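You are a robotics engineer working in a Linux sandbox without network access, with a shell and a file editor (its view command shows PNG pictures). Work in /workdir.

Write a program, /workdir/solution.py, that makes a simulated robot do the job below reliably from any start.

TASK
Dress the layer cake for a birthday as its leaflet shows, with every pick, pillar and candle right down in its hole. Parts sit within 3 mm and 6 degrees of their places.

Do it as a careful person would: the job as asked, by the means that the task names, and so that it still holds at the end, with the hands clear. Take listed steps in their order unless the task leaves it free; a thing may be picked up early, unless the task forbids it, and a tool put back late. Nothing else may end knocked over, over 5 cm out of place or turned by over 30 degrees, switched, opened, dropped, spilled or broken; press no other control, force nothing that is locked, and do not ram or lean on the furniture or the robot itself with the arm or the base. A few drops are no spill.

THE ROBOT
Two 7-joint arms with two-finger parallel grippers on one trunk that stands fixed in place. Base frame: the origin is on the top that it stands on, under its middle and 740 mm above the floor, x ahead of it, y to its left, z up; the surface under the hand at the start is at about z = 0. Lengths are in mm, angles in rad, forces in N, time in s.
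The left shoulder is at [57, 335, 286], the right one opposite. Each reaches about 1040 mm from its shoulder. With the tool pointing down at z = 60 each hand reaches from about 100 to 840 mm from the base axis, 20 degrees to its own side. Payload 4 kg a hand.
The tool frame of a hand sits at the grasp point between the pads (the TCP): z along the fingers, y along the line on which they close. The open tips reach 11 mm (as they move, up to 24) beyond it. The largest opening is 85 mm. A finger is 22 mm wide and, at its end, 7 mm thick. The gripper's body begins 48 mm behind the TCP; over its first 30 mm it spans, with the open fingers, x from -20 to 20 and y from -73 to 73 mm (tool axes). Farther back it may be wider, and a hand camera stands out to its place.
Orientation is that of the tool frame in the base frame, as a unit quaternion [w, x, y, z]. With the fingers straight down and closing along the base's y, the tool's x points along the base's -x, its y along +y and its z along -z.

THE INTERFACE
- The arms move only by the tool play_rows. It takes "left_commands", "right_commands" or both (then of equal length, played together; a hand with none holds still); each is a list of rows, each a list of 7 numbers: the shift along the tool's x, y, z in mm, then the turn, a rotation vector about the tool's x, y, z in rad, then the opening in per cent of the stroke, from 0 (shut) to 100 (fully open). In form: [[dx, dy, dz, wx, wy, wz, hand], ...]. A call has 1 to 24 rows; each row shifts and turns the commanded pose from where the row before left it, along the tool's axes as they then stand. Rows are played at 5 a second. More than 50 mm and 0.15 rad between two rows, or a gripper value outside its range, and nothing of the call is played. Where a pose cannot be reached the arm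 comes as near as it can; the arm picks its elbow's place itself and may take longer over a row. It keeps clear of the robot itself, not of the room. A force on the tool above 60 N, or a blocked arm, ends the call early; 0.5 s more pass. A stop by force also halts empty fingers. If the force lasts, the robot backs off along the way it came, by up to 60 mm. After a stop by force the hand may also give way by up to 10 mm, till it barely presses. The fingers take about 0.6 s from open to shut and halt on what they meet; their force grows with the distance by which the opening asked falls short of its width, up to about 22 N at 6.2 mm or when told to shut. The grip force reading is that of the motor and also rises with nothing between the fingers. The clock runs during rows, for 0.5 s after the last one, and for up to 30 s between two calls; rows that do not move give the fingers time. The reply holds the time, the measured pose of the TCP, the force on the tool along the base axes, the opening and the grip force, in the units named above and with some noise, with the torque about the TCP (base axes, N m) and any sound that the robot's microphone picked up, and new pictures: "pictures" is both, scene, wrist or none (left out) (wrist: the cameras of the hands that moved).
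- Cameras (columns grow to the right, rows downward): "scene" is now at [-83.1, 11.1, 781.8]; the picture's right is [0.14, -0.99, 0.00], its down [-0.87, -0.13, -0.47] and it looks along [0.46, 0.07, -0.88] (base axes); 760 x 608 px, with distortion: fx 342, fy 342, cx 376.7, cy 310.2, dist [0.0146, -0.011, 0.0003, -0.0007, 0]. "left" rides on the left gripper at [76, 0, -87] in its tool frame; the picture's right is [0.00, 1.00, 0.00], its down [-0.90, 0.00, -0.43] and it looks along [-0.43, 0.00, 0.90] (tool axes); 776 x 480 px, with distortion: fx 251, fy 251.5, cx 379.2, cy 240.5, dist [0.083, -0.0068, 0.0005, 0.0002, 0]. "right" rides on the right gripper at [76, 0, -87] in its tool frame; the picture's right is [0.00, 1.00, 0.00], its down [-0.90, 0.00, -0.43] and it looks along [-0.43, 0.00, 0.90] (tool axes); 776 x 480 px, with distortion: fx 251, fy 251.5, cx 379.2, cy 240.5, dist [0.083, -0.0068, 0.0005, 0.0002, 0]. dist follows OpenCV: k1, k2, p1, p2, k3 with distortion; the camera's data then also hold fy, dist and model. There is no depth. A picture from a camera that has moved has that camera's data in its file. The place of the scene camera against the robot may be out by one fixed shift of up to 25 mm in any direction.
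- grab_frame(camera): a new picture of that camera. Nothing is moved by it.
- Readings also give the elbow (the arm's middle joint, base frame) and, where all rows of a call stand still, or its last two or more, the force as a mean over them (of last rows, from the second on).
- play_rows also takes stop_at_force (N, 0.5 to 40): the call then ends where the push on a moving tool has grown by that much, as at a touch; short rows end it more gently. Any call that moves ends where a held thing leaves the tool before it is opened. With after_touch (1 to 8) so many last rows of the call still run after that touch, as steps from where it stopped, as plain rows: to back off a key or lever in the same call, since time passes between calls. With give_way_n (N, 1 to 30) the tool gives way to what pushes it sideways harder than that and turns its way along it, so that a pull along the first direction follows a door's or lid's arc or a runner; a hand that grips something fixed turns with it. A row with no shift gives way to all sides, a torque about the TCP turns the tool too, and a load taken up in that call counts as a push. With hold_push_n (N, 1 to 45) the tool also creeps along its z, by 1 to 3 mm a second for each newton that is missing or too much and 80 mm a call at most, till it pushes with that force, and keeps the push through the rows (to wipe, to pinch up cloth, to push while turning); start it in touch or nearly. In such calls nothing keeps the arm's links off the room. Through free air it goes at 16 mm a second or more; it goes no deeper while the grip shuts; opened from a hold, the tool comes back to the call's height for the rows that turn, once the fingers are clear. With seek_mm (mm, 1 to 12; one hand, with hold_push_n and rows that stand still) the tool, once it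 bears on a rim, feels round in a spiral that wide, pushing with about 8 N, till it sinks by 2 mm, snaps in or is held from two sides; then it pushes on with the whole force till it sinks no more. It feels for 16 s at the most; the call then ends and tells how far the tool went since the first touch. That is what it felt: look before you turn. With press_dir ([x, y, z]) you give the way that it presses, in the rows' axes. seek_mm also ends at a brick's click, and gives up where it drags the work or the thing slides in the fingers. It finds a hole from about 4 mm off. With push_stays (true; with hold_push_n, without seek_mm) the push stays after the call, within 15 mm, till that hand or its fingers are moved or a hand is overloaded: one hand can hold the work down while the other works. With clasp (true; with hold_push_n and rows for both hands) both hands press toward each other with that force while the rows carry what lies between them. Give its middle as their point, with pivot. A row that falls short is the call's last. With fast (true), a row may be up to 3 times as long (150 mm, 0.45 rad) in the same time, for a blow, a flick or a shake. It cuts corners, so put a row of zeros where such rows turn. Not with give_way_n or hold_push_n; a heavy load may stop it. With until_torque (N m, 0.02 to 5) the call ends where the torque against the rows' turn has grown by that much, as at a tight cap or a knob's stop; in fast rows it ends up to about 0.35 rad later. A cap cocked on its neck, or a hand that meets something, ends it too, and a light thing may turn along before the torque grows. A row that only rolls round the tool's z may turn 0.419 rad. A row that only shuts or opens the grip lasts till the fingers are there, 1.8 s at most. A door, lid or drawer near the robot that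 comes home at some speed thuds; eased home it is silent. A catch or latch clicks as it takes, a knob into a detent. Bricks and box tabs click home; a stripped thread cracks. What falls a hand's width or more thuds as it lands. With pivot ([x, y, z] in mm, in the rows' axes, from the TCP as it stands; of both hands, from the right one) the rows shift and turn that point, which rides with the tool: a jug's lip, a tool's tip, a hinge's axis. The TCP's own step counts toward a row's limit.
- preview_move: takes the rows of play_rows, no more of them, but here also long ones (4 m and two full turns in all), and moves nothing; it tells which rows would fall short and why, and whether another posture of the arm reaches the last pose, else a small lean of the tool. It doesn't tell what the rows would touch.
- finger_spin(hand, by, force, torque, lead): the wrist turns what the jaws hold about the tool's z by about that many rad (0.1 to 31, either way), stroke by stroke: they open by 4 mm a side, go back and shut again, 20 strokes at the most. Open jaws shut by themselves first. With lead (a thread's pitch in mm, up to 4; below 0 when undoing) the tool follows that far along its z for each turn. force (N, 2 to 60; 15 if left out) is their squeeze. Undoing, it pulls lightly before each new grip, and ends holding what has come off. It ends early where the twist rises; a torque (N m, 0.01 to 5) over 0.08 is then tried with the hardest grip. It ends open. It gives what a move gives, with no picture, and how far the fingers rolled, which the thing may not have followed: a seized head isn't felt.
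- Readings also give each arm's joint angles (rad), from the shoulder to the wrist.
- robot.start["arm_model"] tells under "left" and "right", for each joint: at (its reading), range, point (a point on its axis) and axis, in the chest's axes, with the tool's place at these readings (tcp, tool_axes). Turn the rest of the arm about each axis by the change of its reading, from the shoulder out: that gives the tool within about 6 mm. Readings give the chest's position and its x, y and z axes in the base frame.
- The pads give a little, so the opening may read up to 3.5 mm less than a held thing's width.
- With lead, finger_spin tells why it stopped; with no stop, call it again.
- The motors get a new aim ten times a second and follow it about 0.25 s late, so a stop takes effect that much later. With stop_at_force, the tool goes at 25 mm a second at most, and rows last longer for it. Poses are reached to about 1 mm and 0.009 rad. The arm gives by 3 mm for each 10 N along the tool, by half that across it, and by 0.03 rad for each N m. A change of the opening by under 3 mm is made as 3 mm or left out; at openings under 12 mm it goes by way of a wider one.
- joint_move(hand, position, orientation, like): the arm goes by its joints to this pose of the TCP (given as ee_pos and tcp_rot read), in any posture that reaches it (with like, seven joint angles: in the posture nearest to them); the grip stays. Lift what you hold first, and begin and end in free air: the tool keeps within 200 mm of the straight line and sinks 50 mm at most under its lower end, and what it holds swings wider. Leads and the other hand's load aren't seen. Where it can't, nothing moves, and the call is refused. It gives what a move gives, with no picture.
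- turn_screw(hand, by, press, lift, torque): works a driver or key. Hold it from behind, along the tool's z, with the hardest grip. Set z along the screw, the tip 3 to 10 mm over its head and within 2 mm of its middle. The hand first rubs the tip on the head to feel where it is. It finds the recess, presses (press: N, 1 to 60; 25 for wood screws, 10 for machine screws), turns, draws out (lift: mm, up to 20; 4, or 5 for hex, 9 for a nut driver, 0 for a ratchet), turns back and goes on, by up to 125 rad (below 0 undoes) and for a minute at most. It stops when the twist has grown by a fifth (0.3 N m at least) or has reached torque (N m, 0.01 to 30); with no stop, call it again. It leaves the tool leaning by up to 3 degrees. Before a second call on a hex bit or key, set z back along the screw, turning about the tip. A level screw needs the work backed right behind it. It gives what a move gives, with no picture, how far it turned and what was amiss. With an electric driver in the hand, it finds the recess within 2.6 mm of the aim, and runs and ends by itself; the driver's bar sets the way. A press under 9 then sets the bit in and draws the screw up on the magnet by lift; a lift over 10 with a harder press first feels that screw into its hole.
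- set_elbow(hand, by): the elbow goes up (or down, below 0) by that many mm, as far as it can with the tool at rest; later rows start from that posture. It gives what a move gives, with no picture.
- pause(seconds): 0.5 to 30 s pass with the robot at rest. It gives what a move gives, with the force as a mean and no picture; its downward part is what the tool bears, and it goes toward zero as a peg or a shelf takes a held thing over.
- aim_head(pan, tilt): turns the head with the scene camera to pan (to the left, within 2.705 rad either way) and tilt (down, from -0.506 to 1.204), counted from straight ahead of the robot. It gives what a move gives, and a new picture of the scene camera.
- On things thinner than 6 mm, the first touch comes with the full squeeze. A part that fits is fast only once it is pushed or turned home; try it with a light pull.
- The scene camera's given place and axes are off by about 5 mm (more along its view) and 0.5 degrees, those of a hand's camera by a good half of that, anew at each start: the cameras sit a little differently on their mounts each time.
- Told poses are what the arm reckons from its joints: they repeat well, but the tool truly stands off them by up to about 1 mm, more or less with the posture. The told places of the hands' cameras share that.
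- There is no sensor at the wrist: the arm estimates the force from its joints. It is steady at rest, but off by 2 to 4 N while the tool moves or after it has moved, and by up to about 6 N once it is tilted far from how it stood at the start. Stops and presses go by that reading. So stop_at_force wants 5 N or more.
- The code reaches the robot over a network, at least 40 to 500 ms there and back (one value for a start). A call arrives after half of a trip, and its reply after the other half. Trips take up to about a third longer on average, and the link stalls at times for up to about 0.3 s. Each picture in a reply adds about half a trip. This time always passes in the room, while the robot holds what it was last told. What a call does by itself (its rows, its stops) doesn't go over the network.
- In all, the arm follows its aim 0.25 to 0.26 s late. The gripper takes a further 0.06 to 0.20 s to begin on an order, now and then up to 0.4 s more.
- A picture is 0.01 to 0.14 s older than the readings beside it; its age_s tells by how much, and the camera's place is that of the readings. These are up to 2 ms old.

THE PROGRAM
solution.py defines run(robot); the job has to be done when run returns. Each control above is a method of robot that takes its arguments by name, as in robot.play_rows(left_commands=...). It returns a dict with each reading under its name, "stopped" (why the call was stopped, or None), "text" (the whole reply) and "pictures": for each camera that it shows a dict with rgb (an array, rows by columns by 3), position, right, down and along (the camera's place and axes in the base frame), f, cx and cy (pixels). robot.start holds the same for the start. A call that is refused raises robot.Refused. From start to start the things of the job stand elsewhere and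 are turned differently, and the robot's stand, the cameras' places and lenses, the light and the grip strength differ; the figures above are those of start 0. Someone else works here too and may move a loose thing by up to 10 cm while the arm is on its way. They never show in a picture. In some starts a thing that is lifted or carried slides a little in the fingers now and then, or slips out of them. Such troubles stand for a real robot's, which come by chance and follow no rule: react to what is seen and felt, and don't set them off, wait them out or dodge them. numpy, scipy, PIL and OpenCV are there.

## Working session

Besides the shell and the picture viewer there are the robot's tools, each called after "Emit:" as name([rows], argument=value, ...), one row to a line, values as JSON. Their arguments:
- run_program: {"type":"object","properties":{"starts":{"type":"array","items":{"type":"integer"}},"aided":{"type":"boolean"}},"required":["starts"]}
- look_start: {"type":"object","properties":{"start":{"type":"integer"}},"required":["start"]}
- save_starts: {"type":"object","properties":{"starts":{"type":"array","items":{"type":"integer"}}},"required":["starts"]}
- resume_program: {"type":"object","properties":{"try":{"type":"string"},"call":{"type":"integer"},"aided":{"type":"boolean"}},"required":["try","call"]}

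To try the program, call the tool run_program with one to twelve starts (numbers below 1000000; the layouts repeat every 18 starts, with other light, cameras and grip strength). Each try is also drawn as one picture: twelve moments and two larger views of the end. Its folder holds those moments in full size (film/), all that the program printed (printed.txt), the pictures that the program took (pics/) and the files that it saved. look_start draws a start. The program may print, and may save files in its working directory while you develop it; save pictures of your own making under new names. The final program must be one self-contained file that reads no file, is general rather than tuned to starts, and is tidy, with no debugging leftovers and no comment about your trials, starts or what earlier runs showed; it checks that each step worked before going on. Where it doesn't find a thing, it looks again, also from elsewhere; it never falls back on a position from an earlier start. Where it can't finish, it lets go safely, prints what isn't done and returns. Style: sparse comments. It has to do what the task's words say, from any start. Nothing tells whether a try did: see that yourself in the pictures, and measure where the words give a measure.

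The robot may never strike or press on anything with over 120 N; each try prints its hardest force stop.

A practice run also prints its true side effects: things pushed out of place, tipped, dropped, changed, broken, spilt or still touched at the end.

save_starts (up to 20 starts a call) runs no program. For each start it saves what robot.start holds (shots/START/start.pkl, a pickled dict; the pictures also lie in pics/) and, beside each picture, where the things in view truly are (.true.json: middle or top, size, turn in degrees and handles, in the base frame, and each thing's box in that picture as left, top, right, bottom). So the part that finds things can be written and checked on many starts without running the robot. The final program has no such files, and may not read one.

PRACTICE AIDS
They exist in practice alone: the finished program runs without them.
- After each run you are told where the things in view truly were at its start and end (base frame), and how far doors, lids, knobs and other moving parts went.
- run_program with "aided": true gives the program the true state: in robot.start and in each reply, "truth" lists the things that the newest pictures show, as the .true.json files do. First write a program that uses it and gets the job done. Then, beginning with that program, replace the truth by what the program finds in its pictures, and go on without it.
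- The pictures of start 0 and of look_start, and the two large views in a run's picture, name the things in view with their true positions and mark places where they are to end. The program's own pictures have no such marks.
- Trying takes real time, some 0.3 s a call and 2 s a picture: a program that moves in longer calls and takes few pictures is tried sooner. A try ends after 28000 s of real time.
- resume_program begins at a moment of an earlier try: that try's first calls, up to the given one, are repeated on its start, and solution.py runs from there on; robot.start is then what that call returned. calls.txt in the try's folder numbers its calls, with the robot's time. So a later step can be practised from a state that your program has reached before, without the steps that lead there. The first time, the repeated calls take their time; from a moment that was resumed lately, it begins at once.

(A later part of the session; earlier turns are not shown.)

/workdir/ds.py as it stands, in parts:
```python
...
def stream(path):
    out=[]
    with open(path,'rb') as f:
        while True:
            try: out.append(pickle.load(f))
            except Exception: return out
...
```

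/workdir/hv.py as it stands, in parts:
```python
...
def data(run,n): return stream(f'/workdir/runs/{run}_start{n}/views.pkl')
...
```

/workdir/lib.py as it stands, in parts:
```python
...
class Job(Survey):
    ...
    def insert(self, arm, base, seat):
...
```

```bash
cd /workdir; for s in 176 171 162 165 168 173; do echo "== $s"; grep -E '!!|GAVE|GONE|SOUND|lost|push|REFUSED|SURVEYED|TEST|STOP.*(force|blocked)' runs/033_start$s/log.txt | cut -c1-130; done
```

```text
== 176
 202  76  43 SURVEYED missing ['holder'] cpu 43
 202  76  43 TEST coin 1
 233  91  47 TEST put down plate
 247  95  47 STOP play_rows stopped in row 5 (right hand): the force on the tool changed by as much as was asked; the 
 252  98  47 TEST done [ 509.7 -498.4  143.6]
 634 332  98   push bee left [ 0.2  0.3 -0.9] [-26.4  98.5   0. ]
 653 340  99 !!  the bee can't be gripped where it is
 969 524 135 !!  the right hand missed the bee
1044 564 151 !!  the bee can't be made out in the hand
1048 566 151   GONE at [415.6 -85.1 147.5] yaw -120 tilt 0
1812 1046 251   lost holder [ 435.2 -299.1    7.6]
2250 1235 331 !!  no holder is to be seen
2277 1246 337   lost holder [ 436.5 -303.1    6.7]
2422 1325 358   lost rack [ 348.7 -293.    13. ]
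2583 1384 390 !!  no holder is to be seen
2639 1407 400   lost holder [ 435.2 -299.     7.6]
2639 1407 400 !!  the holder is not where it was
== 171
 152  51  27 SURVEYED missing [] cpu 42
 152  51  27 TEST coin 0
 181  67  31 TEST put down holder
 196  73  31 TEST done [ 471.  -218.8  144.1]
 222  83  35   push bee right [ 0.4 -0.4 -0.8] [127.5 -34.2   0. ]
 236  89  36 STOP play_rows stopped in row 13 (right hand): the force on the tool changed by as much as was asked; the
 238  90  36 !!  the right arm did not get there: stopped in row 13 (right hand): the force on the tool changed by as much as was 
 274 104  40   push bee right [ 0.5 -0.2 -0.8] [ 98.5 -26.4   0. ]
 293 111  41 !!  the bee can't be gripped where it is
 331 134  47 STOP play_rows stopped in row 1 (right hand): the force on the tool passed its limit at 60 N (the reading
 333 136  48   lost bee [137.2  70.5   5.8]
 333 136  48 !!  the fingers missed the bee
 352 144  52   lost holder [160.  -72.    7.6]
 707 356 100   lost bee [475.9 115.7  17.9]
 707 356 100 !!  the bee is not where it was
 866 448 120   push bee right [-0.1 -0.3 -0.9] [-122.    0.    0.]
 887 457 121 !!  the bee can't be gripped where it is
 925 470 125   push bee right [ 0.2 -0.3 -0.9] [-64.7  17.3   0. ]
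 941 476 126 !!  the bee can't be gripped where it is
1104 568 144   push bee right [ 0.3 -0.1 -0.9] [77.  0.  0.]
1120 574 145 !!  the bee can't be gripped where it is
== 162
  96  41  23 SURVEYED missing [] cpu 28
  96  41  23 TEST coin 1
 120  57  27 TEST put down plate
 128  60  27 STOP play_rows stopped in row 9 (left hand): the force on the tool changed by as much as was asked; the c
 132  63  27 TEST done [552.8 400.8 139.5]
 573 355  83   push bee left [-0.3 -0.5 -0.8] [53. 53.  0.]
 591 363  84 !!  the bee can't be gripped where it is
 602 371  88   push bee left [-0.5 -0.2 -0.8] [-89.1  89.1   0. ]
 621 378  89 !!  the bee can't be gripped where it is
 649 390  93   push bee left [-0.7  0.3 -0.7] [-67.9  67.9   0. ]
 666 397  94 !!  the bee can't be gripped where it is
 680 405  98   push bee left [-0.7  0.  -0.7] [-48.3  12.9   0. ]
 696 412  99 !!  the bee can't be gripped where it is
== 165
 111  47  25 SURVEYED missing [] cpu 28
 111  47  25 TEST coin 0
 146  63  28 TEST put down holder
 162  70  28 TEST done [ 472.1 -160.3  143.2]
 487 294  74   push bee left [-0.5 -0.2 -0.8] [ 32.6 121.7   0. ]
 507 303  75 !!  the bee can't be gripped where it is
 658 400  95 SOUND heard: thud
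 658 400  95   GONE at [306.7 334.8 122.7] yaw 98 tilt 90
 658 400  95 !!  the bee has left the fingers
 800 483 112   push bee left [-0.6  0.  -0.8] [-86.3  86.3   0. ]
 822 495 113 !!  the bee can't be gripped where it is
 845 504 117   push bee left [-0.3 -0.2 -0.9] [-86.3  86.3   0. ]
 864 513 118 !!  the bee can't be gripped where it is
 893 532 124   lost bee [274.3 325.7   5.8]
 893 532 124 !!  the fingers missed the bee
1349 875 186 SOUND heard: thud
1351 877 187   GONE at [279.3 -10.7 236.1] yaw 175 tilt 0
1351 877 187 !!  the hexagon cake has left the fingers
1426 924 200   lost hexagon cake [ 247.8 -206.5   18. ]
1426 924 200 !!  the hexagon cake is not where it was
== 168
 181  64  37 SURVEYED missing [] cpu 43
 181  64  37 TEST coin 1
 214  80  41 !!  the left arm did not get there: stopped in row 6 (left hand): the held thing left the tool; the commanded pose is
 216  82  41   GONE at [578.4 249.4 145. ] yaw 96 tilt 0
 383 156  80 !!  no plate is to be seen
 630 242 119 !!  no plate is to be seen
 636 243 119 TEST failed no plate is to be seen
 946 422 169   push bee left [-0.6  0.  -0.8] [50.  86.6  0. ]
 964 429 170 !!  the bee can't be gripped where it is
1451 722 233 !!  the other hand can't get at the pillar
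1456 724 234 !!  the other hand can't get at the pillar
1469 728 235 STOP play_rows stopped in row 11 (right hand): the force on the tool changed by as much as was asked; the
1474 731 235 !!  the pillar has to be gripped anew
1928 1000 304 !!  no plate is to be seen
2122 1076 343 !!  no plate is to be seen
2284 1144 382 !!  no plate is to be seen
2484 1220 421 !!  no plate is to be seen
2678 1294 460 !!  no plate is to be seen
2896 1376 499 !!  no plate is to be seen
3074 1449 538 !!  no plate is to be seen
3076 1450 538 GAVE UP no plate is to be seen
== 173
 158  60  31 SURVEYED missing [] cpu 31
 158  60  31 TEST coin 1
 182  75  35 TEST put down plate
 191  78  35 STOP play_rows stopped in row 9 (left hand): the force on the tool changed by as much as was asked; the c
 195  81  35 TEST done [533.1 480.8 139.6]
 228  97  43   lost bee [186.6 360.2   8. ]
 228  97  43 !!  the bee is not where it was
 284 124  49 !!  the bee has to be gripped anew
```

View /workdir/runs/033_start168/film.png

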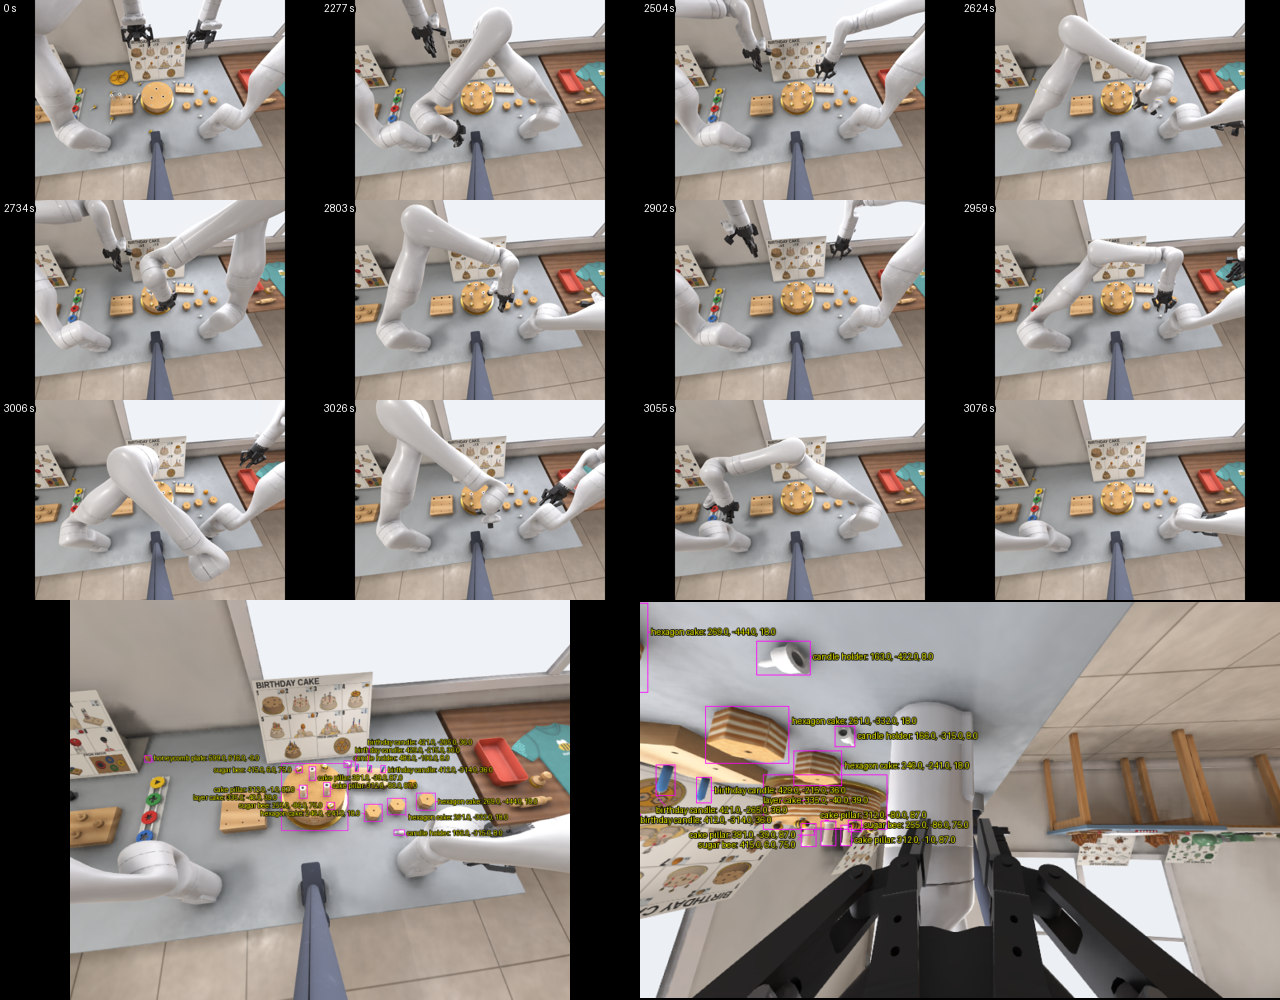

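```bash
cd /workdir && grep -n -A22 'TEST coin' runs/033_start168/log.txt | cut -c1-220; python - <<'EOF'
import sys; sys.path.insert(0,'/workdir')
from ds import *
import numpy as np
np.set_printoptions(precision=1,suppress=True,linewidth=200)
for c in stream('/workdir/runs/033_start168/calls.pkl'):
    if 74<=c['n']<=83:
        o=c['o']; a=c['a']
        print(c['n'],c['k'],round(o['time'],1),len(a.get('left_commands',[])),o.get('left_ee_pos'),o.get('left_gripper_width'),o.get('left_grip_force'),o.get('left_ft_force'),o.get('stopped'))
        if c['n'] in(79,80): print(np.array(a['left_commands']))
EOF
```

```text
62: 181  64  37 TEST coin 1
63- 184  66  38 == plate at [578.2 248.7  36.5] yaw 96 tilt 0 TRUE [-1.2  1.3  0.5] yaw -174.0 tilt 0
64- 190  68  39   refit plate match 0.70 n 365 vote 0.73 shown 1.00 d [-0.5  0.3 -0. ] [-0.   0.  -0.2]
65- 198  70  39   plan left place w 12 gap 15.0 [-0. -0. -1.] [ 0.   0.  64.5] [-0.  0. -1.]
66- 201  72  40   refit plate match 0.73 n 330 vote 0.83 shown 0.93 d [ 0.2  0.4 -0. ] [-0.   0.  -0.1]
67- 204  74  41   refit plate match 0.68 n 354 vote 0.81 shown 0.88 d [ 0.   0.1 -0. ] [-0.  -0.  -0.1]
68- 206  75  41    settle 0 [-0.   0.3 -1.1]
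69- 210  78  41    settle 1 [ 0.2  0.3 -0. ]
70- 212  79  41   closed 12.1 [ 0.5 -0.3  0.1] [0.5 0.9 1.2] at [578.1 249.4  36.4] yaw 96 tilt 0 TRUE [-1.1 -0.4  0.6] yaw -174.0 tilt 0
71- 214  80  41 STOP play_rows stopped in row 6 (left hand): the held thing left the tool; the commanded pose is now the 
72- 214  80  41 !!  the left arm did not get there: stopped in row 6 (left hand): the held thing left the tool; the commanded pose is now the measured one
73- 215  81  41 STOP play_rows stopped in row 1 (left hand): the held thing left the tool; the commanded pose is now the 
74- 216  82  41   GONE at [578.4 249.4 145. ] yaw 96 tilt 0
75- 218  84  42   explore [499. 243.   8.] ['plate']
76- 221  87  44   cake 0.51 0.51 [ 0.3  0.  -0. ] -0.1 
77- 221  87  44   explore [376. 339.   8.] ['plate']
78- 234  91  46   cake 0.49 0.49 [ 0.6 -0.1 -0. ] 0.0 
79- 234  91  46   explore [196. 342.   8.] ['plate']
80- 242  96  48   cake 0.51 0.51 [ 0.6 -0.1 -0. ] -0.0 
81- 242  96  48   explore [604. 195.   8.] ['plate']
82- 255 101  50   cake 0.51 0.51 [ 0.2  0.1 -0. ] 0.1 
83- 255 101  50   explore [127. -84.   8.] ['plate']
84- 264 104  52   cake 0.45 0.45 [ 2.  -0.4 -0. ] 0.2 
74 play_rows 204.8 1 [577.9, 249.0, 100.4] 20.1 0.2 [1.2, 1.9, 1.5] None
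75 play_rows 206.9 5 [578.1, 249.2, 77.5] 20.1 0.1 [0.9, 0.0, 0.2] None
76 play_rows 208.6 5 [577.9, 249.5, 65.3] 20.1 0.1 [0.1, 0.8, 0.9] None
77 play_rows 209.6 1 [577.8, 249.2, 64.4] 20.1 0.1 [0.6, 0.9, 1.2] None
78 play_rows 210.5 1 [577.8, 249.2, 64.4] 20.1 0.0 [0.4, 0.7, 1.3] None
79 play_rows 212.1 2 [577.7, 249.2, 64.3] 12.1 42.2 [0.5, 0.9, 1.2] None
[[0. 0. 0. 0. 0. 0. 0.]
 [0. 0. 0. 0. 0. 0. 0.]]
80 play_rows 214.3 6 [578.1, 249.5, 110.2] 0.0 33.7 [-0.5, 1.0, 0.0] stopped in row 6 (left hand): the held thing left the tool; the commanded pose is now the measured one
[[ 0.3 -0.1 -8.1  0.   0.  -0.   0. ]
 [ 0.  -0.  -7.5 -0.  -0.   0.   0. ]
 [ 0.  -0.  -7.5 -0.  -0.   0.   0. ]
 [ 0.  -0.  -7.5 -0.  -0.   0.   0. ]
 [ 0.  -0.  -7.5 -0.   0.   0.   0. ]
 [ 0.  -0.  -7.5 -0.  -0.   0.   0. ]]
81 play_rows 215.3 4 [578.1, 249.5, 122.6] 0.0 33.8 [1.4, 1.3, 0.8] stopped in row 1 (left hand): the held thing left the tool; the commanded pose is now the measured one
82 play_rows 216.6 3 [578.0, 249.4, 172.9] 0.0 33.6 [0.1, 0.3, -0.1] None
83 play_rows 218.2 0 [578.2, 249.6, 172.7] 0.0 33.6 [0.0, 0.3, 0.1] None
```

```bash
cd /workdir && cat src/c_things.py src/g_survey.py
```

```text
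# ---------------------------------------------------------------- the things

class Solid:
    """A box, or a cylinder about its z, that the hands must keep clear of."""

    def __init__(self, pose, half, is_round=False):
        self.pose, self.half, self.is_round = pose, np.array(half, float), is_round
        rim = (lathe((-half[2], half[0]), (half[2], half[0])) if is_round
               else grid(*[np.linspace(-size, size, int(np.clip(size / 25, 2, 9))) for size in half]))
        self.skin = apply(pose, rim)

    def distance(self, points, pose):
        pose = pose @ self.pose
        x, y, z = np.abs(pose[:3, :3].T @ (points - pose[:3, 3]).T)
        if self.is_round:
            x, y = np.sqrt(x * x + y * y), -1e3
        x, y, z = x - self.half[0], y - self.half[1], z - self.half[2]
        outside = np.sqrt(np.maximum(x, 0) ** 2 + np.maximum(y, 0) ** 2 + np.maximum(z, 0) ** 2)
        return outside + np.minimum(np.maximum(np.maximum(x, y), z), 0)


def block(low, high, pose=np.eye(4)):
    return Solid(pose @ shift(np.add(low, high) / 2), np.subtract(high, low) / 2)


def rod(low, high, radius, pose=np.eye(4)):
    return Solid(pose @ shift(Z * (low + high) / 2), (radius, radius, (high - low) / 2), True)


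def ring(z, radius, sides=24, centre=(0, 0, 0), phase=0.0):
    return heading(phase + np.arange(sides) * 2 * np.pi / sides) * radius + Z * z + centre


def lathe(*profile, sides=24):
    return np.vstack([ring(z, radius, sides) for z, radius in profile])


def corners(low, high):
    return stack(*combos(*zip(low, high)))


def grid(xs, ys, zs):
    return stack(*combos(xs, ys, zs))


class Kind:
    """A sort of thing, in its own frame.

    hulls are the convex pieces of its outline and marks are flat, anticlockwise outlines on it, each
    with its colour; dots are points with the colour that shows there and the weight of that."""

    def __init__(self, name, solids, hulls=(), marks=(), dots=(), symmetry=0):
        self.name, self.solids, self.hulls, self.marks, self.dots = name, solids, hulls, marks, dots
        self.symmetry = symmetry
        points = np.vstack([solid.skin for solid in solids])
        self.bounds = block(points.min(0), points.max(0))
        self.centre, self.radius = self.bounds.pose[:3, 3], norm(self.bounds.half)
        skin = np.vstack([points for points, _ in hulls]) if hulls else points
        skin = skin[np.unique(np.round(skin / 6), axis=0, return_index=True)[1]]
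        self.balls = np.c_[skin, np.ones(len(skin))]


def rack(x, y, z):
    edge = np.vstack([grid((-1, 1), np.linspace(-1, 1, 7), 0), grid(np.linspace(-1, 1, 7), (-1, 1), 0)])
    return Kind("rack", [block((-x, -y, 0), (x, y, z))], [(corners((-x, -y, 0), (x, y, z)), "tan")],
                dots=[(edge * [x - 5, y - 5, 0] + Z * level, "tan", 0.5) for level in (5, z)]
                + [(edge * [x + 12, y + 12, 0] + Z * z, "tan", -0.5)], symmetry=2)


CAKE_TOP, PLATE_TOP, HEX_TOP, BIG_RACK_TOP, SMALL_RACK_TOP = 78.0, 13.5, 36.0, 41.2, 26.0
BEE_HOLES = ring(CAKE_TOP, 92, 6, phase=np.pi / 6)
PILLAR_HOLES = ring(CAKE_TOP, 46, 3)
CELLS = ring(PLATE_TOP, 41, 3)
CREAM = [(4.2, 7.5), (14, 18.7), (23.2, 27.8)]
BEE_BODY = shift(39 * Z) @ turn("y", np.pi / 2)
FACE = turn("y", rad(33.6))

CAKE = Kind("cake", [rod(0, CAKE_TOP, 110), rod(0, 4, 125)], [(lathe((4, 110), (CAKE_TOP, 110), sides=72), "tan")],
            [(ring(0, 6.4, centre=c), "white") for c in BEE_HOLES]
            + [(ring(0, 10.4, centre=c), "white") for c in PILLAR_HOLES],
            [(lathe((CAKE_TOP, 20), (CAKE_TOP, 70), (CAKE_TOP, 104), (15, 104)), "tan", 1),
             (ring(CAKE_TOP, 122), "tan", -0.4), (np.vstack([PILLAR_HOLES, BEE_HOLES]), "tan", -0.4)], symmetry=3)
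CAKE_SHAPE = Kind("cake", CAKE.solids, CAKE.hulls)
BEE = Kind("bee", [rod(0, 26, 2), rod(26, 32, 4.5), rod(-14, 14, 8, BEE_BODY), block((-5, -8, 45), (5, 8, 50))],
           [(lathe((0, 0.8), (4.5, 2), (26, 2)), "white"), (lathe((26, 4.5), (31, 4.5)), "white"),
            (apply(BEE_BODY, lathe(*[(14 * np.cos(a), 8 * np.sin(a) ** 0.6) for a in rad(np.arange(10, 171, 20))])), "bee"),
            (lathe((46, 7.5), (50, 7.5), sides=12), None)],
           dots=[(apply(BEE_BODY, lathe((-9, 4), (0, 5), (9, 4), sides=4)), "near bee", 1),
                 (grid(0, 0, np.arange(3, 30, 2.5)), "spike", 0.7)], symmetry=2)
STANDING_BEE_DOTS = [(grid((-8, 8), (-3, 3), 41), "golden", 1), (grid((-2, 2), (-4, 4), 48), "white", 1)]
HOLDER = Kind("holder", [rod(0, 18, 2), rod(18, 33, 8.3)],
              [(lathe((0, 0.8), (4, 2), (18, 2)), "white"), (lathe((18, 6.5), (21, 7.5), (30, 7.5)), "white"),
               (lathe((30, 7.5), (33, 9)), "white")], [(ring(33, 4.4), "dark")],
              [(lathe((20.5, 5), (26, 5), (31, 6), sides=6), "white", 1.2), (grid(0, 0, np.arange(3, 18, 2)), "white", 0.8),
               (grid(0, 0, (-10, -6, 42, 46)), "white", -0.8)])
PILLAR = Kind("pillar", [rod(0, 35, 6), rod(35, 41, 11), rod(41, 81, 8), rod(81, 86, 11)],
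              [(lathe((0, 3), (7, 6), (35, 6)), "white"), (lathe((35, 11), (39.5, 11), (42, 8)), "white"),
               (lathe((42, 8), (79, 8)), "white"), (lathe((79, 8), (83, 11), (86, 11)), "white")],
              [(ring(86, 4.7), "dark")],
              [(lathe((4, 1), (14, 3), (25, 3), (37.5, 8), (50, 5.5), (62, 5.5), (74, 5.5), (84, 8), sides=6), "white", 2)])
CANDLE = Kind("candle", [rod(0, 59, 4)], [(lathe((0, 3), (2, 4), (51, 4), (55.3, 1.4)), "blue")],
              dots=[(lathe(*[(z, 2) for z in range(2, 51, 6)], sides=3), "blue", 2)])
HIVE = Kind("hive", [rod(0, 34, 16.4)],
            [(lathe((0, 16.4), (10, 16.4), (17, 15.6), (24, 13.1), (29.3, 9.5), (32.7, 5.1), (34, 1)), "orange")],
            dots=[(lathe((3, 14), (17, 13.5), (29, 8), sides=8), "orange", 2)])
HEXAGON = Kind("hexagon cake", [block((-14.5, -25, 0), (14.5, 25, HEX_TOP), turn("z", a)) for a in rad([0, 60, 120])],
               [(lathe((0, 28.7), (34.8, 28.7), (HEX_TOP, 27.5), sides=6), "tan")],
               [(ring(HEX_TOP, 2.6), "dark")] + [(apply(side, grid(24.85, (-14, 14), layer)[[0, 2, 3, 1]]), "white")
                                                 for side in turn("z", rad(np.arange(30, 360, 60))) for layer in CREAM],
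               [(lathe((4, 25), (HEX_TOP, 25), sides=6), "tan", 1), (ring(HEX_TOP, 32, 6, phase=np.pi / 6), "tan", -0.5)],
               symmetry=6)
SQUEEZED_HEXAGON = Kind(HEXAGON.name, HEXAGON.solids, *[[(points * [1, 0.9, 1], *rest) for points, *rest in part]
                                                        for part in (HEXAGON.hulls, HEXAGON.marks, HEXAGON.dots)])
PLATE = Kind("plate", [rod(0, 18, 77), rod(18, 73, 6)],
             [(lathe((9.5, 77), (PLATE_TOP, 77), sides=60), "orange"), (lathe((PLATE_TOP, 6), (73, 6)), None)],
             [(ring(1.5, 31.4, 6, c), "line") for c in CELLS],
             [(lathe((PLATE_TOP, 72), (PLATE_TOP, 40)), "orange", 1), (ring(PLATE_TOP, 86), "orange", -0.5),
              (np.vstack([ring(1.5, 27.2, 6, c, np.pi / 6) for c in CELLS]), "line", 1)], symmetry=3)
BIG_RACK, SMALL_RACK = rack(70, 75, BIG_RACK_TOP), rack(40, 70, SMALL_RACK_TOP)
WALL = [block((190, -3000, 0), (1000, 3000, 2000)), block((160, -3000, 110), (1000, 3000, 2000))]
WORK_PLACE = Kind("work place", [block((12, 12, -10), (810, 1140, 10))])
NEXT_PLACE = Kind("next work place", [block((-400, 1230, 0), (900, 3000, 280))])
LEAFLET = Kind("leaflet", [block((0, -220, 0), (200, 220, 308), FACE), *WALL],
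               [(apply(FACE, corners((0, -210, 0), (0, 210, 297))), "paper")],
               dots=[(apply(FACE, grid(0, (-195, -160, -30, 0, 30, 160, 195), (14, 50, 90))), "paper", 1),
                     (grid(-16, np.linspace(-200, 200, 9), 0), "table", 0.6),
                     (apply(FACE, grid(0, (-228, 228), (14, 50, 90))), "table", 0.6)], symmetry=1)
TRUNK = Kind("trunk", [rod(0, 45, 50), block((-92, -30, 40), (77, 30, 122)),
                       block((-32, -18, 0), (32, 18, 550), shift((-17, 0, 115)) @ turn("y", rad(-15)))]
             + [rod(*size, shift((60, 330 * side, 0))) for side in (-1, 1) for size in ((0, 240, 54), (240, 335, 72))])
HEAD = Kind("head", [block((-240, -110, 630), (-20, 110, 870))])
# Small parts show well in front of a rack's side, and bees also on the leaflet's margin. Only the rest hides them.
SCREENS = {part: {kind: Kind("rack's top", [Solid(shift(2 * kind.centre), kind.bounds.half * [1, 1, 0])])
                  for kind in (BIG_RACK, SMALL_RACK)} for part in (BEE, HOLDER, PILLAR, CANDLE)}
SCREENS[BEE][LEAFLET] = Kind("leaflet's print", [block((0, -220, 16), (200, 220, 308), FACE)])


class Thing:
    """level is the height of what a loose thing rests on, and merit tells how sure its pose is."""

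    def __init__(self, kind, pose):
        self.kind, self.pose = kind, pose
        self.placed, self.failures = False, 0
        self.level, self.merit = None, 0
        self.views, self.riders = [], []

    @property
    def centre(self):
        return self.pose[:3, :3] @ self.kind.centre + self.pose[:3, 3]

    @property
    def spot(self):
        """The middle of the patch by which it is spotted."""
        return apply(self.pose, SPOTTING[self.kind][2] * Z[None])[0]

    def move_to(self, pose):
        """Takes the things that are mounted on it along."""
        for rider in self.riders:
            rider.move_to(pose @ inv(self.pose) @ rider.pose)
        self.pose = pose


def distance(points, things, radii=0.0, far=60.0):
    """How far balls are from the nearest of the things, up to far."""
    flat = points.reshape(-1, 3)
    radii = np.broadcast_to(radii, points.shape[:-1]).ravel()
    gaps, squares = np.full(len(flat), far), np.einsum("ij,ij->i", flat, flat)
    for thing in things:
        centre = thing.centre
        near = np.flatnonzero(squares - flat @ (2 * centre) + centre @ centre < (thing.kind.radius + far + radii) ** 2)
        if len(near):
            gap = np.min([solid.distance(flat[near], thing.pose) for solid in thing.kind.solids], 0)
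            gaps[near] = np.minimum(gaps[near], gap - radii[near])
    return gaps.reshape(points.shape[:-1])


def room(balls, things, far=60.0):
    return distance(balls[..., :3], things, balls[..., 3], far).min(-1)


def height(balls):
    return (balls[..., 2] - balls[..., 3]).min(-1)


# ---------------------------------------------------------------- knowing the table

COUNTS = {PLATE: 1, BIG_RACK: 1, SMALL_RACK: 1, HEXAGON: 3, HIVE: 1, BEE: 6, PILLAR: 3, HOLDER: 3, CANDLE: 3}
RACK_SEATS = {PILLAR: (BIG_RACK, grid((-52, 52), (-55, 0, 55), 7)),
              CANDLE: (SMALL_RACK, grid((-24, 24), (-50, 0, 50), 6))}
SURFACES = {CAKE: CAKE_TOP, PLATE: PLATE_TOP, BIG_RACK: BIG_RACK_TOP, SMALL_RACK: SMALL_RACK_TOP}
SURE = 0.65
# A sign of a thing: its colour at some place and, once that is judged, the merit of its best pose.
Lead = collections.namedtuple("Lead", "kind place strength merit pose level")


def stands_in(part, rack):
    return rack.kind is RACK_SEATS.get(part.kind, [None])[0] and distance(part.pose[:3, 3], [rack]) < -3


class Survey:
    def __init__(self, robot):
        self.robot = robot
        self.things = [Thing(TRUNK, np.eye(4)), Thing(HEAD, np.eye(4))]
        self.arms = [Arm(robot, name, self.things) for name in ("left", "right")]
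        self.arms[0].other, self.arms[1].other = self.arms[::-1]
        self.cameras = {name: Camera(name) for name in ("scene", "left", "right")}
        self.views = [View(camera, robot.start["pictures"][name], self.arms) for name, camera in self.cameras.items()]
        self.cake = self.leaflet = self.table = self.last_seen = None
        self.refuted, self.astray = [], set()

    def all(self, kind):
        return [thing for thing in self.things if thing.kind is kind]

    def around(self, *but):
        """The things that may hide others."""
        return [thing for thing in self.things if thing.kind is not HEAD and thing not in but]

    def add(self, kind, pose):
        self.things.append(Thing(kind, pose))
        return self.things[-1]

    def snap(self, *arms):
        reply = arms[0].call("play_rows", pictures="wrist", **{arm.name + "_commands": [arm.stay()] for arm in arms})
        views = [View(self.cameras[arm.name], reply["pictures"][arm.name], self.arms) for arm in arms]
        record(self, views, reply)  #dev
        return views

    def overview(self):
        reply = self.robot.grab_frame(camera="scene")
        view = View(self.cameras["scene"], reply["pictures"]["scene"], self.arms)
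        record(self, [view], reply)  #dev
        return view

    def clear_sight(self):
        """Gets the hands out of the scene camera's sight of the cake."""
        ends = [(-80, 0, 780), self.cake.centre + 250 * Z]
        for arm in self.arms:
            arm.make_way(np.vstack([balls_along(self.cake.centre, end, 110, 12) for end in ends]))

    def aim_camera(self, points, far, slant, arms=None, apart=(), but=(), roll=None):
        """Brings a free hand's camera to aim at the first point and show as many as may be of the others.

        It looks from about slant degrees off the vertical, and from elsewhere than the views in apart."""
        busy = [arm.bulk(arm.q) for arm in self.arms if arm.held]
        target = points[0]
        lean, bearing, reach = combos(rad(np.arange(4, 75, 13)), rad(np.arange(0, 360, 30)), far * np.array([1, 1.2, 1.45]))
        back = heading(bearing) * np.sin(lean)[:, None] + Z * np.cos(lean)[:, None]
        eyes = target + back * reach[:, None]
        rays = unit(eyes[:, None] - points)[:, :, None] * np.geomspace(4, 200, 18)[:, None]
        probes = points[:, None] + rays
        seen = (distance(probes, self.around(*but), far=3.0) > 1).all(-1)
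        for balls in busy:
            seen &= ball_gap(np.insert(probes, 3, 0, -1), balls) > 0
        cost = 1.5 * np.abs(lean - rad(slant)) + 3 * (reach / far - 1) + 3 * ~seen[:, 0]
        if busy:
            # White spikes show best against the cake.
            cost += 3 * (distance(points[:, None] - rays, [t for t in self.things if t.placed]).min(-1) > 0).mean(-1)
        for view in apart:
            cost += 4 * np.maximum((1.0 if busy else 0.6) - norm(back - unit(view.eye - target)), 0)
        rolls = rad(np.arange(0, 360, 30))
        cameras = frame(eyes[:, None], -back[:, None], heading(rolls)) @ turn("x", -0.36)
        x, y, z = np.moveaxis(apply(inv(cameras), points), -1, 0)
        cost = cost[:, None] + 5 - 5 * ((np.abs(x) < 1.1 * z) & (np.abs(y + 0.35 * z) < 0.45 * z) & seen[:, None]).mean(-1)
        if roll is not None:
            cost = cost + 2 * np.abs(wrap(rolls - roll))
        order = np.argsort(cost.ravel())[:1500]
        poses, cost = (cameras @ inv(CAMERA_IN_HAND)).reshape(-1, 4, 4)[order], cost.ravel()[order]
        options = []
        for arm in arms or [arm for arm in self.arms if not arm.held]:
            hand = arm.hand(poses)[:, ::3]
            free = (height(hand) > TRAVEL_HEIGHT - 10) & (room(hand, arm.obstacles()) > 20)
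            for balls in busy:
< truncated lines 273-345 >
...ne = self.overview()
        self.things[2:], self.views = [], [scene]
        first = self.find_cake(scene)
        shift_camera(-first[2, 3] * Z)
        first[2, 3] = 0
        self.cake = self.add(CAKE, first)
        self.cake.placed = True
        self.leaflet = self.add(LEAFLET, self.find_leaflet([scene]) @ shift(-15 * X))
        for arm in self.arms:
            self.calibrate_hand(arm)
        shift_camera(self.cake.pose[:3, 3] - first[:3, 3])
        calibrate([scene], self.cake.pose, loose(25, 0.006), loose(0.01, 1e-4))
        scene.camera.doubt = 4.0
        self.clear_sight()
        self.views.append(self.overview())
        if self.track_cake(self.views[-1]):
            raise Trouble("the cake was moved while it was measured")
        self.leaflet.pose = self.find_leaflet(self.views)
        self.table = self.find_table(self.views)

    def track_cake(self, view):
        """Follows the cake, with all that is on it, if a view shows that it was moved; tells whether so."""
        def judge(pose):
            self.cake.move_to(pose)
            pose, match, count = fit(CAKE, pose, [view], self.around(self.cake), standing(5))
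            return pose, match * count / (count + 30)

        old = self.cake.pose
        best = stayed = judge(old)
        if stayed[1] < 0.42:
            steps = np.arange(-120, 121, 5.0)
            poses = shift(grid(steps, steps, 0)) @ old
            pose = poses[Evidence([view], self.things[:1]).vote(CAKE.dots[:2], poses).argmax()]
            pose = fit(CAKE_SHAPE, pose, [view], self.things[:1], standing(10), spans=(8, 6, 4, 3))[0]
            best = max((judge(pose @ turn("z", yaw)) for yaw in rad(np.arange(-60, 60, 5.0))), key=lambda pair: pair[1])
        pose, match = best if best[1] > stayed[1] + 0.12 else stayed
        change = untwist(inv(old) @ pose)
        moved = match > 0.33 and norm(change[:3]) > 8
        note("  cake %.2f %.2f" % (stayed[1], best[1]), change[:3], np.degrees(change[5]).round(1), "MOVED" * int(moved))  #dev
        self.cake.move_to(pose if moved else old)
        return moved

    def best_views(self, point, views, most=3):
        things = [thing for thing in self.around() if norm(thing.centre - point) > 12]
        near = point + np.vstack([np.eye(3), -np.eye(3)]) * 6
        sharp = np.array([view.shows(near, things).mean() * view.scale(point) for view in views])
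        return [views[i] for i in np.argsort(-sharp)[:most] if sharp[i] > 0]

    def missing(self):
        return [kind for kind, count in COUNTS.items() if len(self.all(kind)) < count]

    def seated(self, kind):
        """The parts that may stand in their rack."""
        rack_kind, seats = RACK_SEATS[kind]
        for seat in [seat for stand in self.all(rack_kind) for seat in apply(stand.pose, seats)]:
            things = [thing for thing in self.around() if norm(thing.pose[:3, 3] - seat) > 10]
            views = self.best_views(seat + kind.centre, self.views)
            if views and len(things) == len(self.around()):
                pose, match, count = fit(kind, shift(seat), views, things, standing(3, 0.01))
                vote = np.mean([agreement(kind, pose, view, things)[0] for view in views])
                yield Lead(kind, seat + kind.centre + 20 * Z, vote, merit_of(match, vote, count), pose, None)

    def resting(self, kind, support, fresh):
        """The things that may rest on a support, or else on the table; those in the fresh views are judged."""
        floor, things = self.table, self.rivals(kind)
        if support:
            floor = Floor(support.pose[2, 3] + SURFACES[support.kind], lambda cells: distance(cells - Z, [support]) < 6 * (kind is BEE))
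        evidence = Evidence(self.views, things, floor.level, kind)
        colour, radius, spot, _, rests = SPOTTING[kind]
        level = floor.level + (spot if rests[0][0] == 0 else min(radius, 9))
        found = []
        for place, strength in evidence.spots(colour, radius, level, floor)[:2 * COUNTS[kind] + 5]:
            sharp = evidence.sharpness(place + ring(0, radius / 2, 6)).mean(1)
            merit, pose = 0, None
            if sharp[-fresh:].max() > min(0.75, 9 / radius) and distance(place, found) > 1:
                merit, pose = identify(kind, place, floor.level, evidence, things)
                if merit > 0 and norm(floor.points[:, :2] - Thing(kind, pose).centre[:2]).min() > 4:
                    merit = 0
                found += [Thing(kind, pose)] * int(merit > 0.55)
            yield Lead(kind, place, strength * (0.3 if sharp.max() > 1 else 1), merit, pose, floor.level)

    def rivals(self, kind):
        """The things whose room a new one can't have; a holder gives way, as it may be a pillar's end."""
        return [thing for thing in self.around() if kind is not PILLAR or thing.kind is not HOLDER]

    def clashes(self, thing):
        others = [other for other in self.rivals(thing.kind) if other is not thing]
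        inside = distance(apply(thing.pose, thing.kind.balls[:, :3]), [t for t in others if t.kind not in SURFACES]) < -1
        return distance(np.array([thing.centre, thing.spot]), others).max() < 2 or inside.mean() > 0.25

    def find(self, anywhere, fresh):
        """Adds the unknown things that the last, fresh views show; returns the leads that want a closer look."""
        open_leads = []
        for tier in ((PLATE, BIG_RACK), (SMALL_RACK, HEXAGON, HIVE), (BEE,), (PILLAR,), (HOLDER, CANDLE)):
            leads = []
            for kind in [kind for kind in tier if kind in self.missing()]:
                supports = [thing for thing in self.things if anywhere and kind in STEMS and thing.kind in SURFACES]
                leads += [lead for support in [None] + supports for lead in self.resting(kind, support, fresh)]
                leads += self.seated(kind) if kind in RACK_SEATS else []
            for lead in sorted(leads, key=lambda lead: -lead.merit):
                thing = Thing(lead.kind, lead.pose)
                doubts = sum(lead.kind is kind and norm(lead.place - place) < 25 for kind, place in self.refuted)
                expected = self.last_seen is not None and norm((lead.place - self.last_seen)[:2]) < 60
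                if lead.merit > 0.2: note("  cand", lead.kind.name, round(lead.merit, 2), thing.centre.round(), lead.pose[2, 2].round(2))  #dev
                if lead.merit > 0.36 + 0.15 * doubts - 0.06 * expected and lead.kind in self.missing() and not self.clashes(thing):
                    thing.level, thing.merit = lead.level, lead.merit
                    thing.views = self.best_views(thing.centre, self.views)
                    self.things.append(thing)
            open_leads += leads
            self.things[:] = [t for t in self.things if t.kind is not HOLDER or t.placed or not self.clashes(t)]
        return [lead for lead in open_leads
                if lead.kind in self.missing() and lead.strength > 0 and distance(lead.place, self.around()) > 0]

    def explore(self, leads, tried):
        """Looks at the most promising place: one with a lead, or one that no view shows well."""
        points = self.table.points[::7] + 8 * Z
        points = points[distance(points, self.around()) > 5]
        weight = 1e-4 + np.exp(-(Evidence(self.views, self.around(), sought=BEE).sharpness(points).max(0) / 0.45) ** 2)
        points = np.vstack([points] + [lead.place for lead in leads])
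        weight = np.append(weight, [600 * (lead.strength + lead.merit) ** 2 + 3000 * ramp(lead.merit, 0.22, 0.3) for lead in leads])
        if self.last_seen is not None:
            weight *= 0.05 + 2 / (1 + (norm(points[:, :2] - self.last_seen[:2]) / 130) ** 3)
        known = np.array([thing.centre for thing in self.things if thing.kind in COUNTS or thing is self.cake])
        weight /= (1 + (norm(points[:, None] - known).min(1) / 220) ** 4) * (1 + (norm(points) / 620) ** 8)
        for place in tried:
            weight *= 0.15 + 0.85 * ramp(norm(points - place), 20, 80)
        points = points[self.arms[0].random.choice(len(points), 300, p=weight / weight.sum())]
        apart = norm(points[:, None] - points)
        best = ((apart < 130).sum(1) + (apart < 10).sum(1)).argmax()
        tried.append(points[best])
        earlier = [view for view in self.views[-6:] if view.scale(points[best]) > 0.9]
        note("  explore", points[best].round(), [kind.name for kind in self.missing()])  #dev
        return self.look(np.vstack([points[best], points[apart[best] < 200][:40]]), 200, 10, apart=earlier)

    def search(self, kinds, looks, anywhere):
        """Looks round till all things of some kinds are known; tells whether they are."""
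        tried, fresh = [], len(self.views)
        while True:
            leads = self.find(anywhere, fresh)
            if not set(kinds) & set(self.missing()) or len(tried) >= looks:
                return not set(kinds) & set(self.missing())
            with contextlib.suppress(NoWay):
                view = self.explore(leads, tried)
                scene = self.overview()
                if self.track_cake(scene):
                    self.views = []
                self.review(view)
                self.views += [scene, view] if len(tried) % 4 == 0 or not self.views else [view]
            fresh = 1

    def forget(self, thing, place):
        """Gives up a thing that may now be near some place, what stands in it, and the pictures that show where it was."""
        for part in [part for part in self.things if part is thing or stands_in(part, thing)]:
            self.things.remove(part)
            self.astray.add(part.kind)
        self.last_seen, self.views = place, []

    def start_afresh(self):
        """Drops all that is believed about the loose things on the table."""
        self.things[:] = [t for t in self.things if t.kind not in COUNTS or t.placed or t.centre[2] > CAKE_TOP - 10]
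        self.refuted, self.astray = [], set(COUNTS)

    def lose(self, thing):
        note("  lost", thing.kind.name, thing.centre)  #dev
        self.refuted.append((thing.kind, thing.centre))
        self.forget(thing, thing.centre)

    def has_outline(self, thing, view):
        """Whether a view shows a thing's outline, as it does also in the shade."""
        return fit(thing.kind, thing.pose, [view], self.around(thing), standing(2))[1] > 0.55 - 0.15 * (thing.kind not in STEMS)

    def review(self, view, *but):
        """Forgets the loose things that a view shows to be gone."""
        for thing in self.around(*but):
            if thing.kind in COUNTS and thing in self.things and not thing.placed and view.scale(thing.centre) > 0.7:
                vote, shown = agreement(thing.kind, thing.pose, view, self.around(thing))
                least = -0.2 if any(weight < 0 for _, _, weight in thing.kind.dots) else -0.8
                if shown > 0.7 and vote < least and not self.has_outline(thing, view):
                    self.lose(thing)
                elif shown > 0.5 and thing.merit < SURE and not self.reconsider(thing, view):
                    self.forget(thing, thing.centre)

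    def reconsider(self, thing, view):
        """Tries all the ways in which a part may lie, with one more view; tells whether it is there."""
        if thing.level is None or thing.kind not in STEMS:
            return True
        things = self.around(thing)
        outlined = self.has_outline(thing, view)
        unmoved = outlined or agreement(thing.kind, thing.pose, view, things)[0] > -0.3
        views = [view] + [other for other in thing.views if unmoved and other is not view][:3]
        evidence = Evidence(views, things, thing.level, thing.kind)
        merit, pose = identify(thing.kind, thing.spot, thing.level, evidence, things, [thing.pose])
        note("  anew", thing.kind.name, thing.centre.round(), "%.2f -> %.2f" % (thing.merit, merit), change(thing.pose, pose, thing.kind) if merit else "")  #dev
        if merit > 0.28:
            thing.pose, thing.merit, thing.views = pose, merit, self.best_views(thing.spot, views)
        return merit > 0.28 or outlined

    def refit(self, thing, views, doubt=4.0):
        """Fits a thing to fresh views; tells whether they bear it out."""
        kind, things = thing.kind, self.around(thing)
        doubt = standing(doubt, 0.004 if thing.placed else 0.3)
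        fitter = functools.partial(fit_nearby, axis=Z) if thing.placed else fit
        pose, match, count = fitter(kind, thing.pose, views, things, doubt)
        vote, shown = max((agreement(kind, pose, view, things) for view in views), key=lambda pair: pair[1])
        note("  refit", kind.name, "match %.2f n %d vote %.2f shown %.2f" % (match, count, vote, shown), change(thing.pose, pose, kind))  #dev
        if count < 20 or thing.placed and shown < 0.5 and match < 0.3:
            return vote > -0.3 or match > 0.55
        unmoved = norm(Thing(kind, pose).centre - thing.centre) < 5
        familiar = unmoved and match > 0.5 and any(view.scale(thing.centre) > 0.9 for view in thing.views)
        thing.merit = max(min((match + vote) / 2, match), familiar * (thing.merit - 0.03))
        if match < 0.3 or match < 0.45 and thing.merit < 0.2 and not thing.placed:
            return False
        thing.views = views + thing.views[:2] if unmoved and not thing.placed else views
        thing.move_to(fit(kind, pose, thing.views, things, doubt, spans=(2, 1.2, 0.8))[0])
        return True

    def fit_grip(self, arm, views):
        """How a part sits in the hand, also after it has slid there, and how well the views bear that out."""
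        kind, things = arm.held.kind, self.around(arm.held)
        grip = squared(kind, arm.grip, arm.width)
        pads = frame((finger_reach(arm.width) - 6) * Z, grip[:3, 2], np.cross(Y, grip[:3, 2]))
        carriers = [view.tools[arm.name] @ pads for view in views]
        doubt = np.array([2, 0.5, 2, 0.03, 0.08, 0.005 if has_flats(kind, arm.width) else 0.1])
        rolls = (0, -0.12, 0.12, -0.24, 0.24, -0.36, 0.36) if is_askew(kind, arm.width) else (0,)
        across, along, pitch, roll = combos((0, -5, 5), (0, -5, 5, -10), (0, -0.25, 0.25), rolls)
        oddness = (across != 0) * 1 + (along != 0) + (pitch != 0) + (roll != 0)
        slides = shift(stack(across, 0, along)) @ turn("y", pitch) @ turn("x", roll)
        found = (0, grip, 0)
        for i in np.argsort(oddness)[:36]:
            if found[0] > 0.68 - 0.05 * oddness[i]:
                break
            pose, match, count = fit(SQUEEZED_HEXAGON if kind is HEXAGON else kind, slides[i] @ inv(pads) @ grip,
                                     views, things, doubt, carriers, len(views))
            if not i: first = match  #dev
            found = max(found, (match * count / (count + 5) - 0.03 * oddness[i], pads @ pose, count), key=lambda one: one[0])
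        note("  grip", kind.name, "match %.2f (%.2f) n %d" % (found[0], first, found[2]), change(grip, found[1], kind), "w %.1f" % arm.width)  #dev
        return found[1], found[0]
```

```bash
cd /workdir && cat hv.py | head -60; ls runs/033_start168/pics | sed -n 36,52p; python - <<'EOF'
import sys; sys.path.insert(0,'/workdir')
from hv import *
D=data('033',168)
for i in range(37,56):
    d=D[i]; tr=[t for t in (d['truth'] or []) if 'plate' in t['name']]
    print(i,d['t'],d['view']['camera'],[(t['centre'],t['yaw'],t['tilt']) for t in tr])
EOF
```

```text
"""held views: python hv.py RUN N i j k ... -> crops around the held thing (or place) in those records"""
import sys
from ds import *
def state(D,i,n,S=None):
    st=D[i]; S=S or Job(fake.Fake(n%18))
    for k,c in st['cams'].items(): vars(S.cameras[k]).update(c)
    S.things[:]=[]
    for k,p,pl in st['things']: S.things.append(Thing(getattr(lib,k),p.copy())); S.things[-1].placed=pl
    if S.all(CAKE): S.cake=S.all(CAKE)[0]; S.leaflet=S.all(LEAFLET)[0]
    for a,d in zip(S.arms,st['arms']):
        a.pose,a.q,a.width,a.grip=d['pose'],d['q'],d['width'],d['grip']; a.held=S.things[d['held']] if d['held'] is not None else None
    return S
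def crop(D,i,n,near=None,mm=55,size=300,draw=True):
    S=state(D,i,n); v=mkview(S,D[i])
    th=min(S.things[4:],key=lambda t:norm(t.centre-near)) if near is not None else next(a.held for a in S.arms if a.held)
    c=th.centre if near is None else np.array(near,float); u=v.project(c).round(); half=int(mm*v.scale(c)); k=size/(2*half)
    im=cv2.resize(cv2.getRectSubPix(v.raw,(2*half,2*half),tuple(map(float,u-.5))),(size,size),interpolation=cv2.INTER_CUBIC)
    if draw:
        p,_,_=outline(th.kind,th.pose,v,S.around(th))
        for a in (v.project(apply(th.pose,p))-u+half+.5)*k-.5: cv2.circle(im,tuple((a*16).round().astype(int).tolist()),10,(255,0,0),-1,cv2.LINE_AA,4)
    cv2.putText(im,'%d %s t%d'%(i,v.camera.name,D[i]['t']),(2,12),0,.45,(0,0,255),1); return im
def data(run,n): return stream(f'/workdir/runs/{run}_start{n}/views.pkl')
if __name__=='__main__':
    run,n=sys.argv[1],int(sys.argv[2]); D=data(run,n); ims=[]; near=None; mm=55
    for a in sys.argv[3:]:
        if a=='held': near=None
        elif a[0]=='w': mm=int(a[1:])
        elif ',' in a: near=np.array(eval(a),float)
        else:
            for i in (range(int(a.split('-')[0]),int(a.split('-')[1])+1) if '-' in a else [int(a)]): ims.append(crop(D,i,n,near,mm))
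    sheet(ims,5)
045_right.png
046_scene.json
046_scene.png
051_left.json
051_left.png
052_scene.json
052_scene.png
055_left.json
055_left.png
056_scene.json
056_scene.png
058_right.json
058_right.png
060_scene.json
060_scene.png
064_right.json
064_right.png
37 184.2 scene [([577.0, 250.0, 37.0], -174.0, 0)]
38 190.4 right [([577.0, 250.0, 37.0], -174.0, 0)]
39 201.2 left [([577.0, 250.0, 37.0], -174.0, 0)]
40 204.8 left [([577.0, 250.0, 37.0], -174.0, 0)]
41 218.2 scene [([567.0, 246.0, 5.0], -169.0, 0)]
42 221.6 left [([553.0, 242.0, 5.0], -169.0, 0)]
43 221.6 scene [([551.0, 241.0, 5.0], -169.0, 0)]
44 234.0 right [([498.0, 226.0, 5.0], -170.0, 1)]
45 234.0 scene [([497.0, 226.0, 5.0], -170.0, 1)]
46 242.6 right [([461.0, 216.0, 5.0], -171.0, 0)]
47 242.6 scene [([459.0, 216.0, 5.0], -171.0, 0)]
48 255.4 left [([436.0, 209.0, 4.0], -172.0, 1)]
49 255.4 scene [([438.0, 209.0, 4.0], -172.0, 1)]
50 264.5 left [([462.0, 211.0, 4.0], -173.0, 1)]
51 264.5 scene [([464.0, 211.0, 4.0], -173.0, 1)]
52 271.3 right [([482.0, 213.0, 4.0], -174.0, 1)]
53 271.3 scene [([483.0, 213.0, 4.0], -174.0, 1)]
54 282.0 left [([513.0, 215.0, 4.0], -175.0, 1)]
55 282.0 scene []
```

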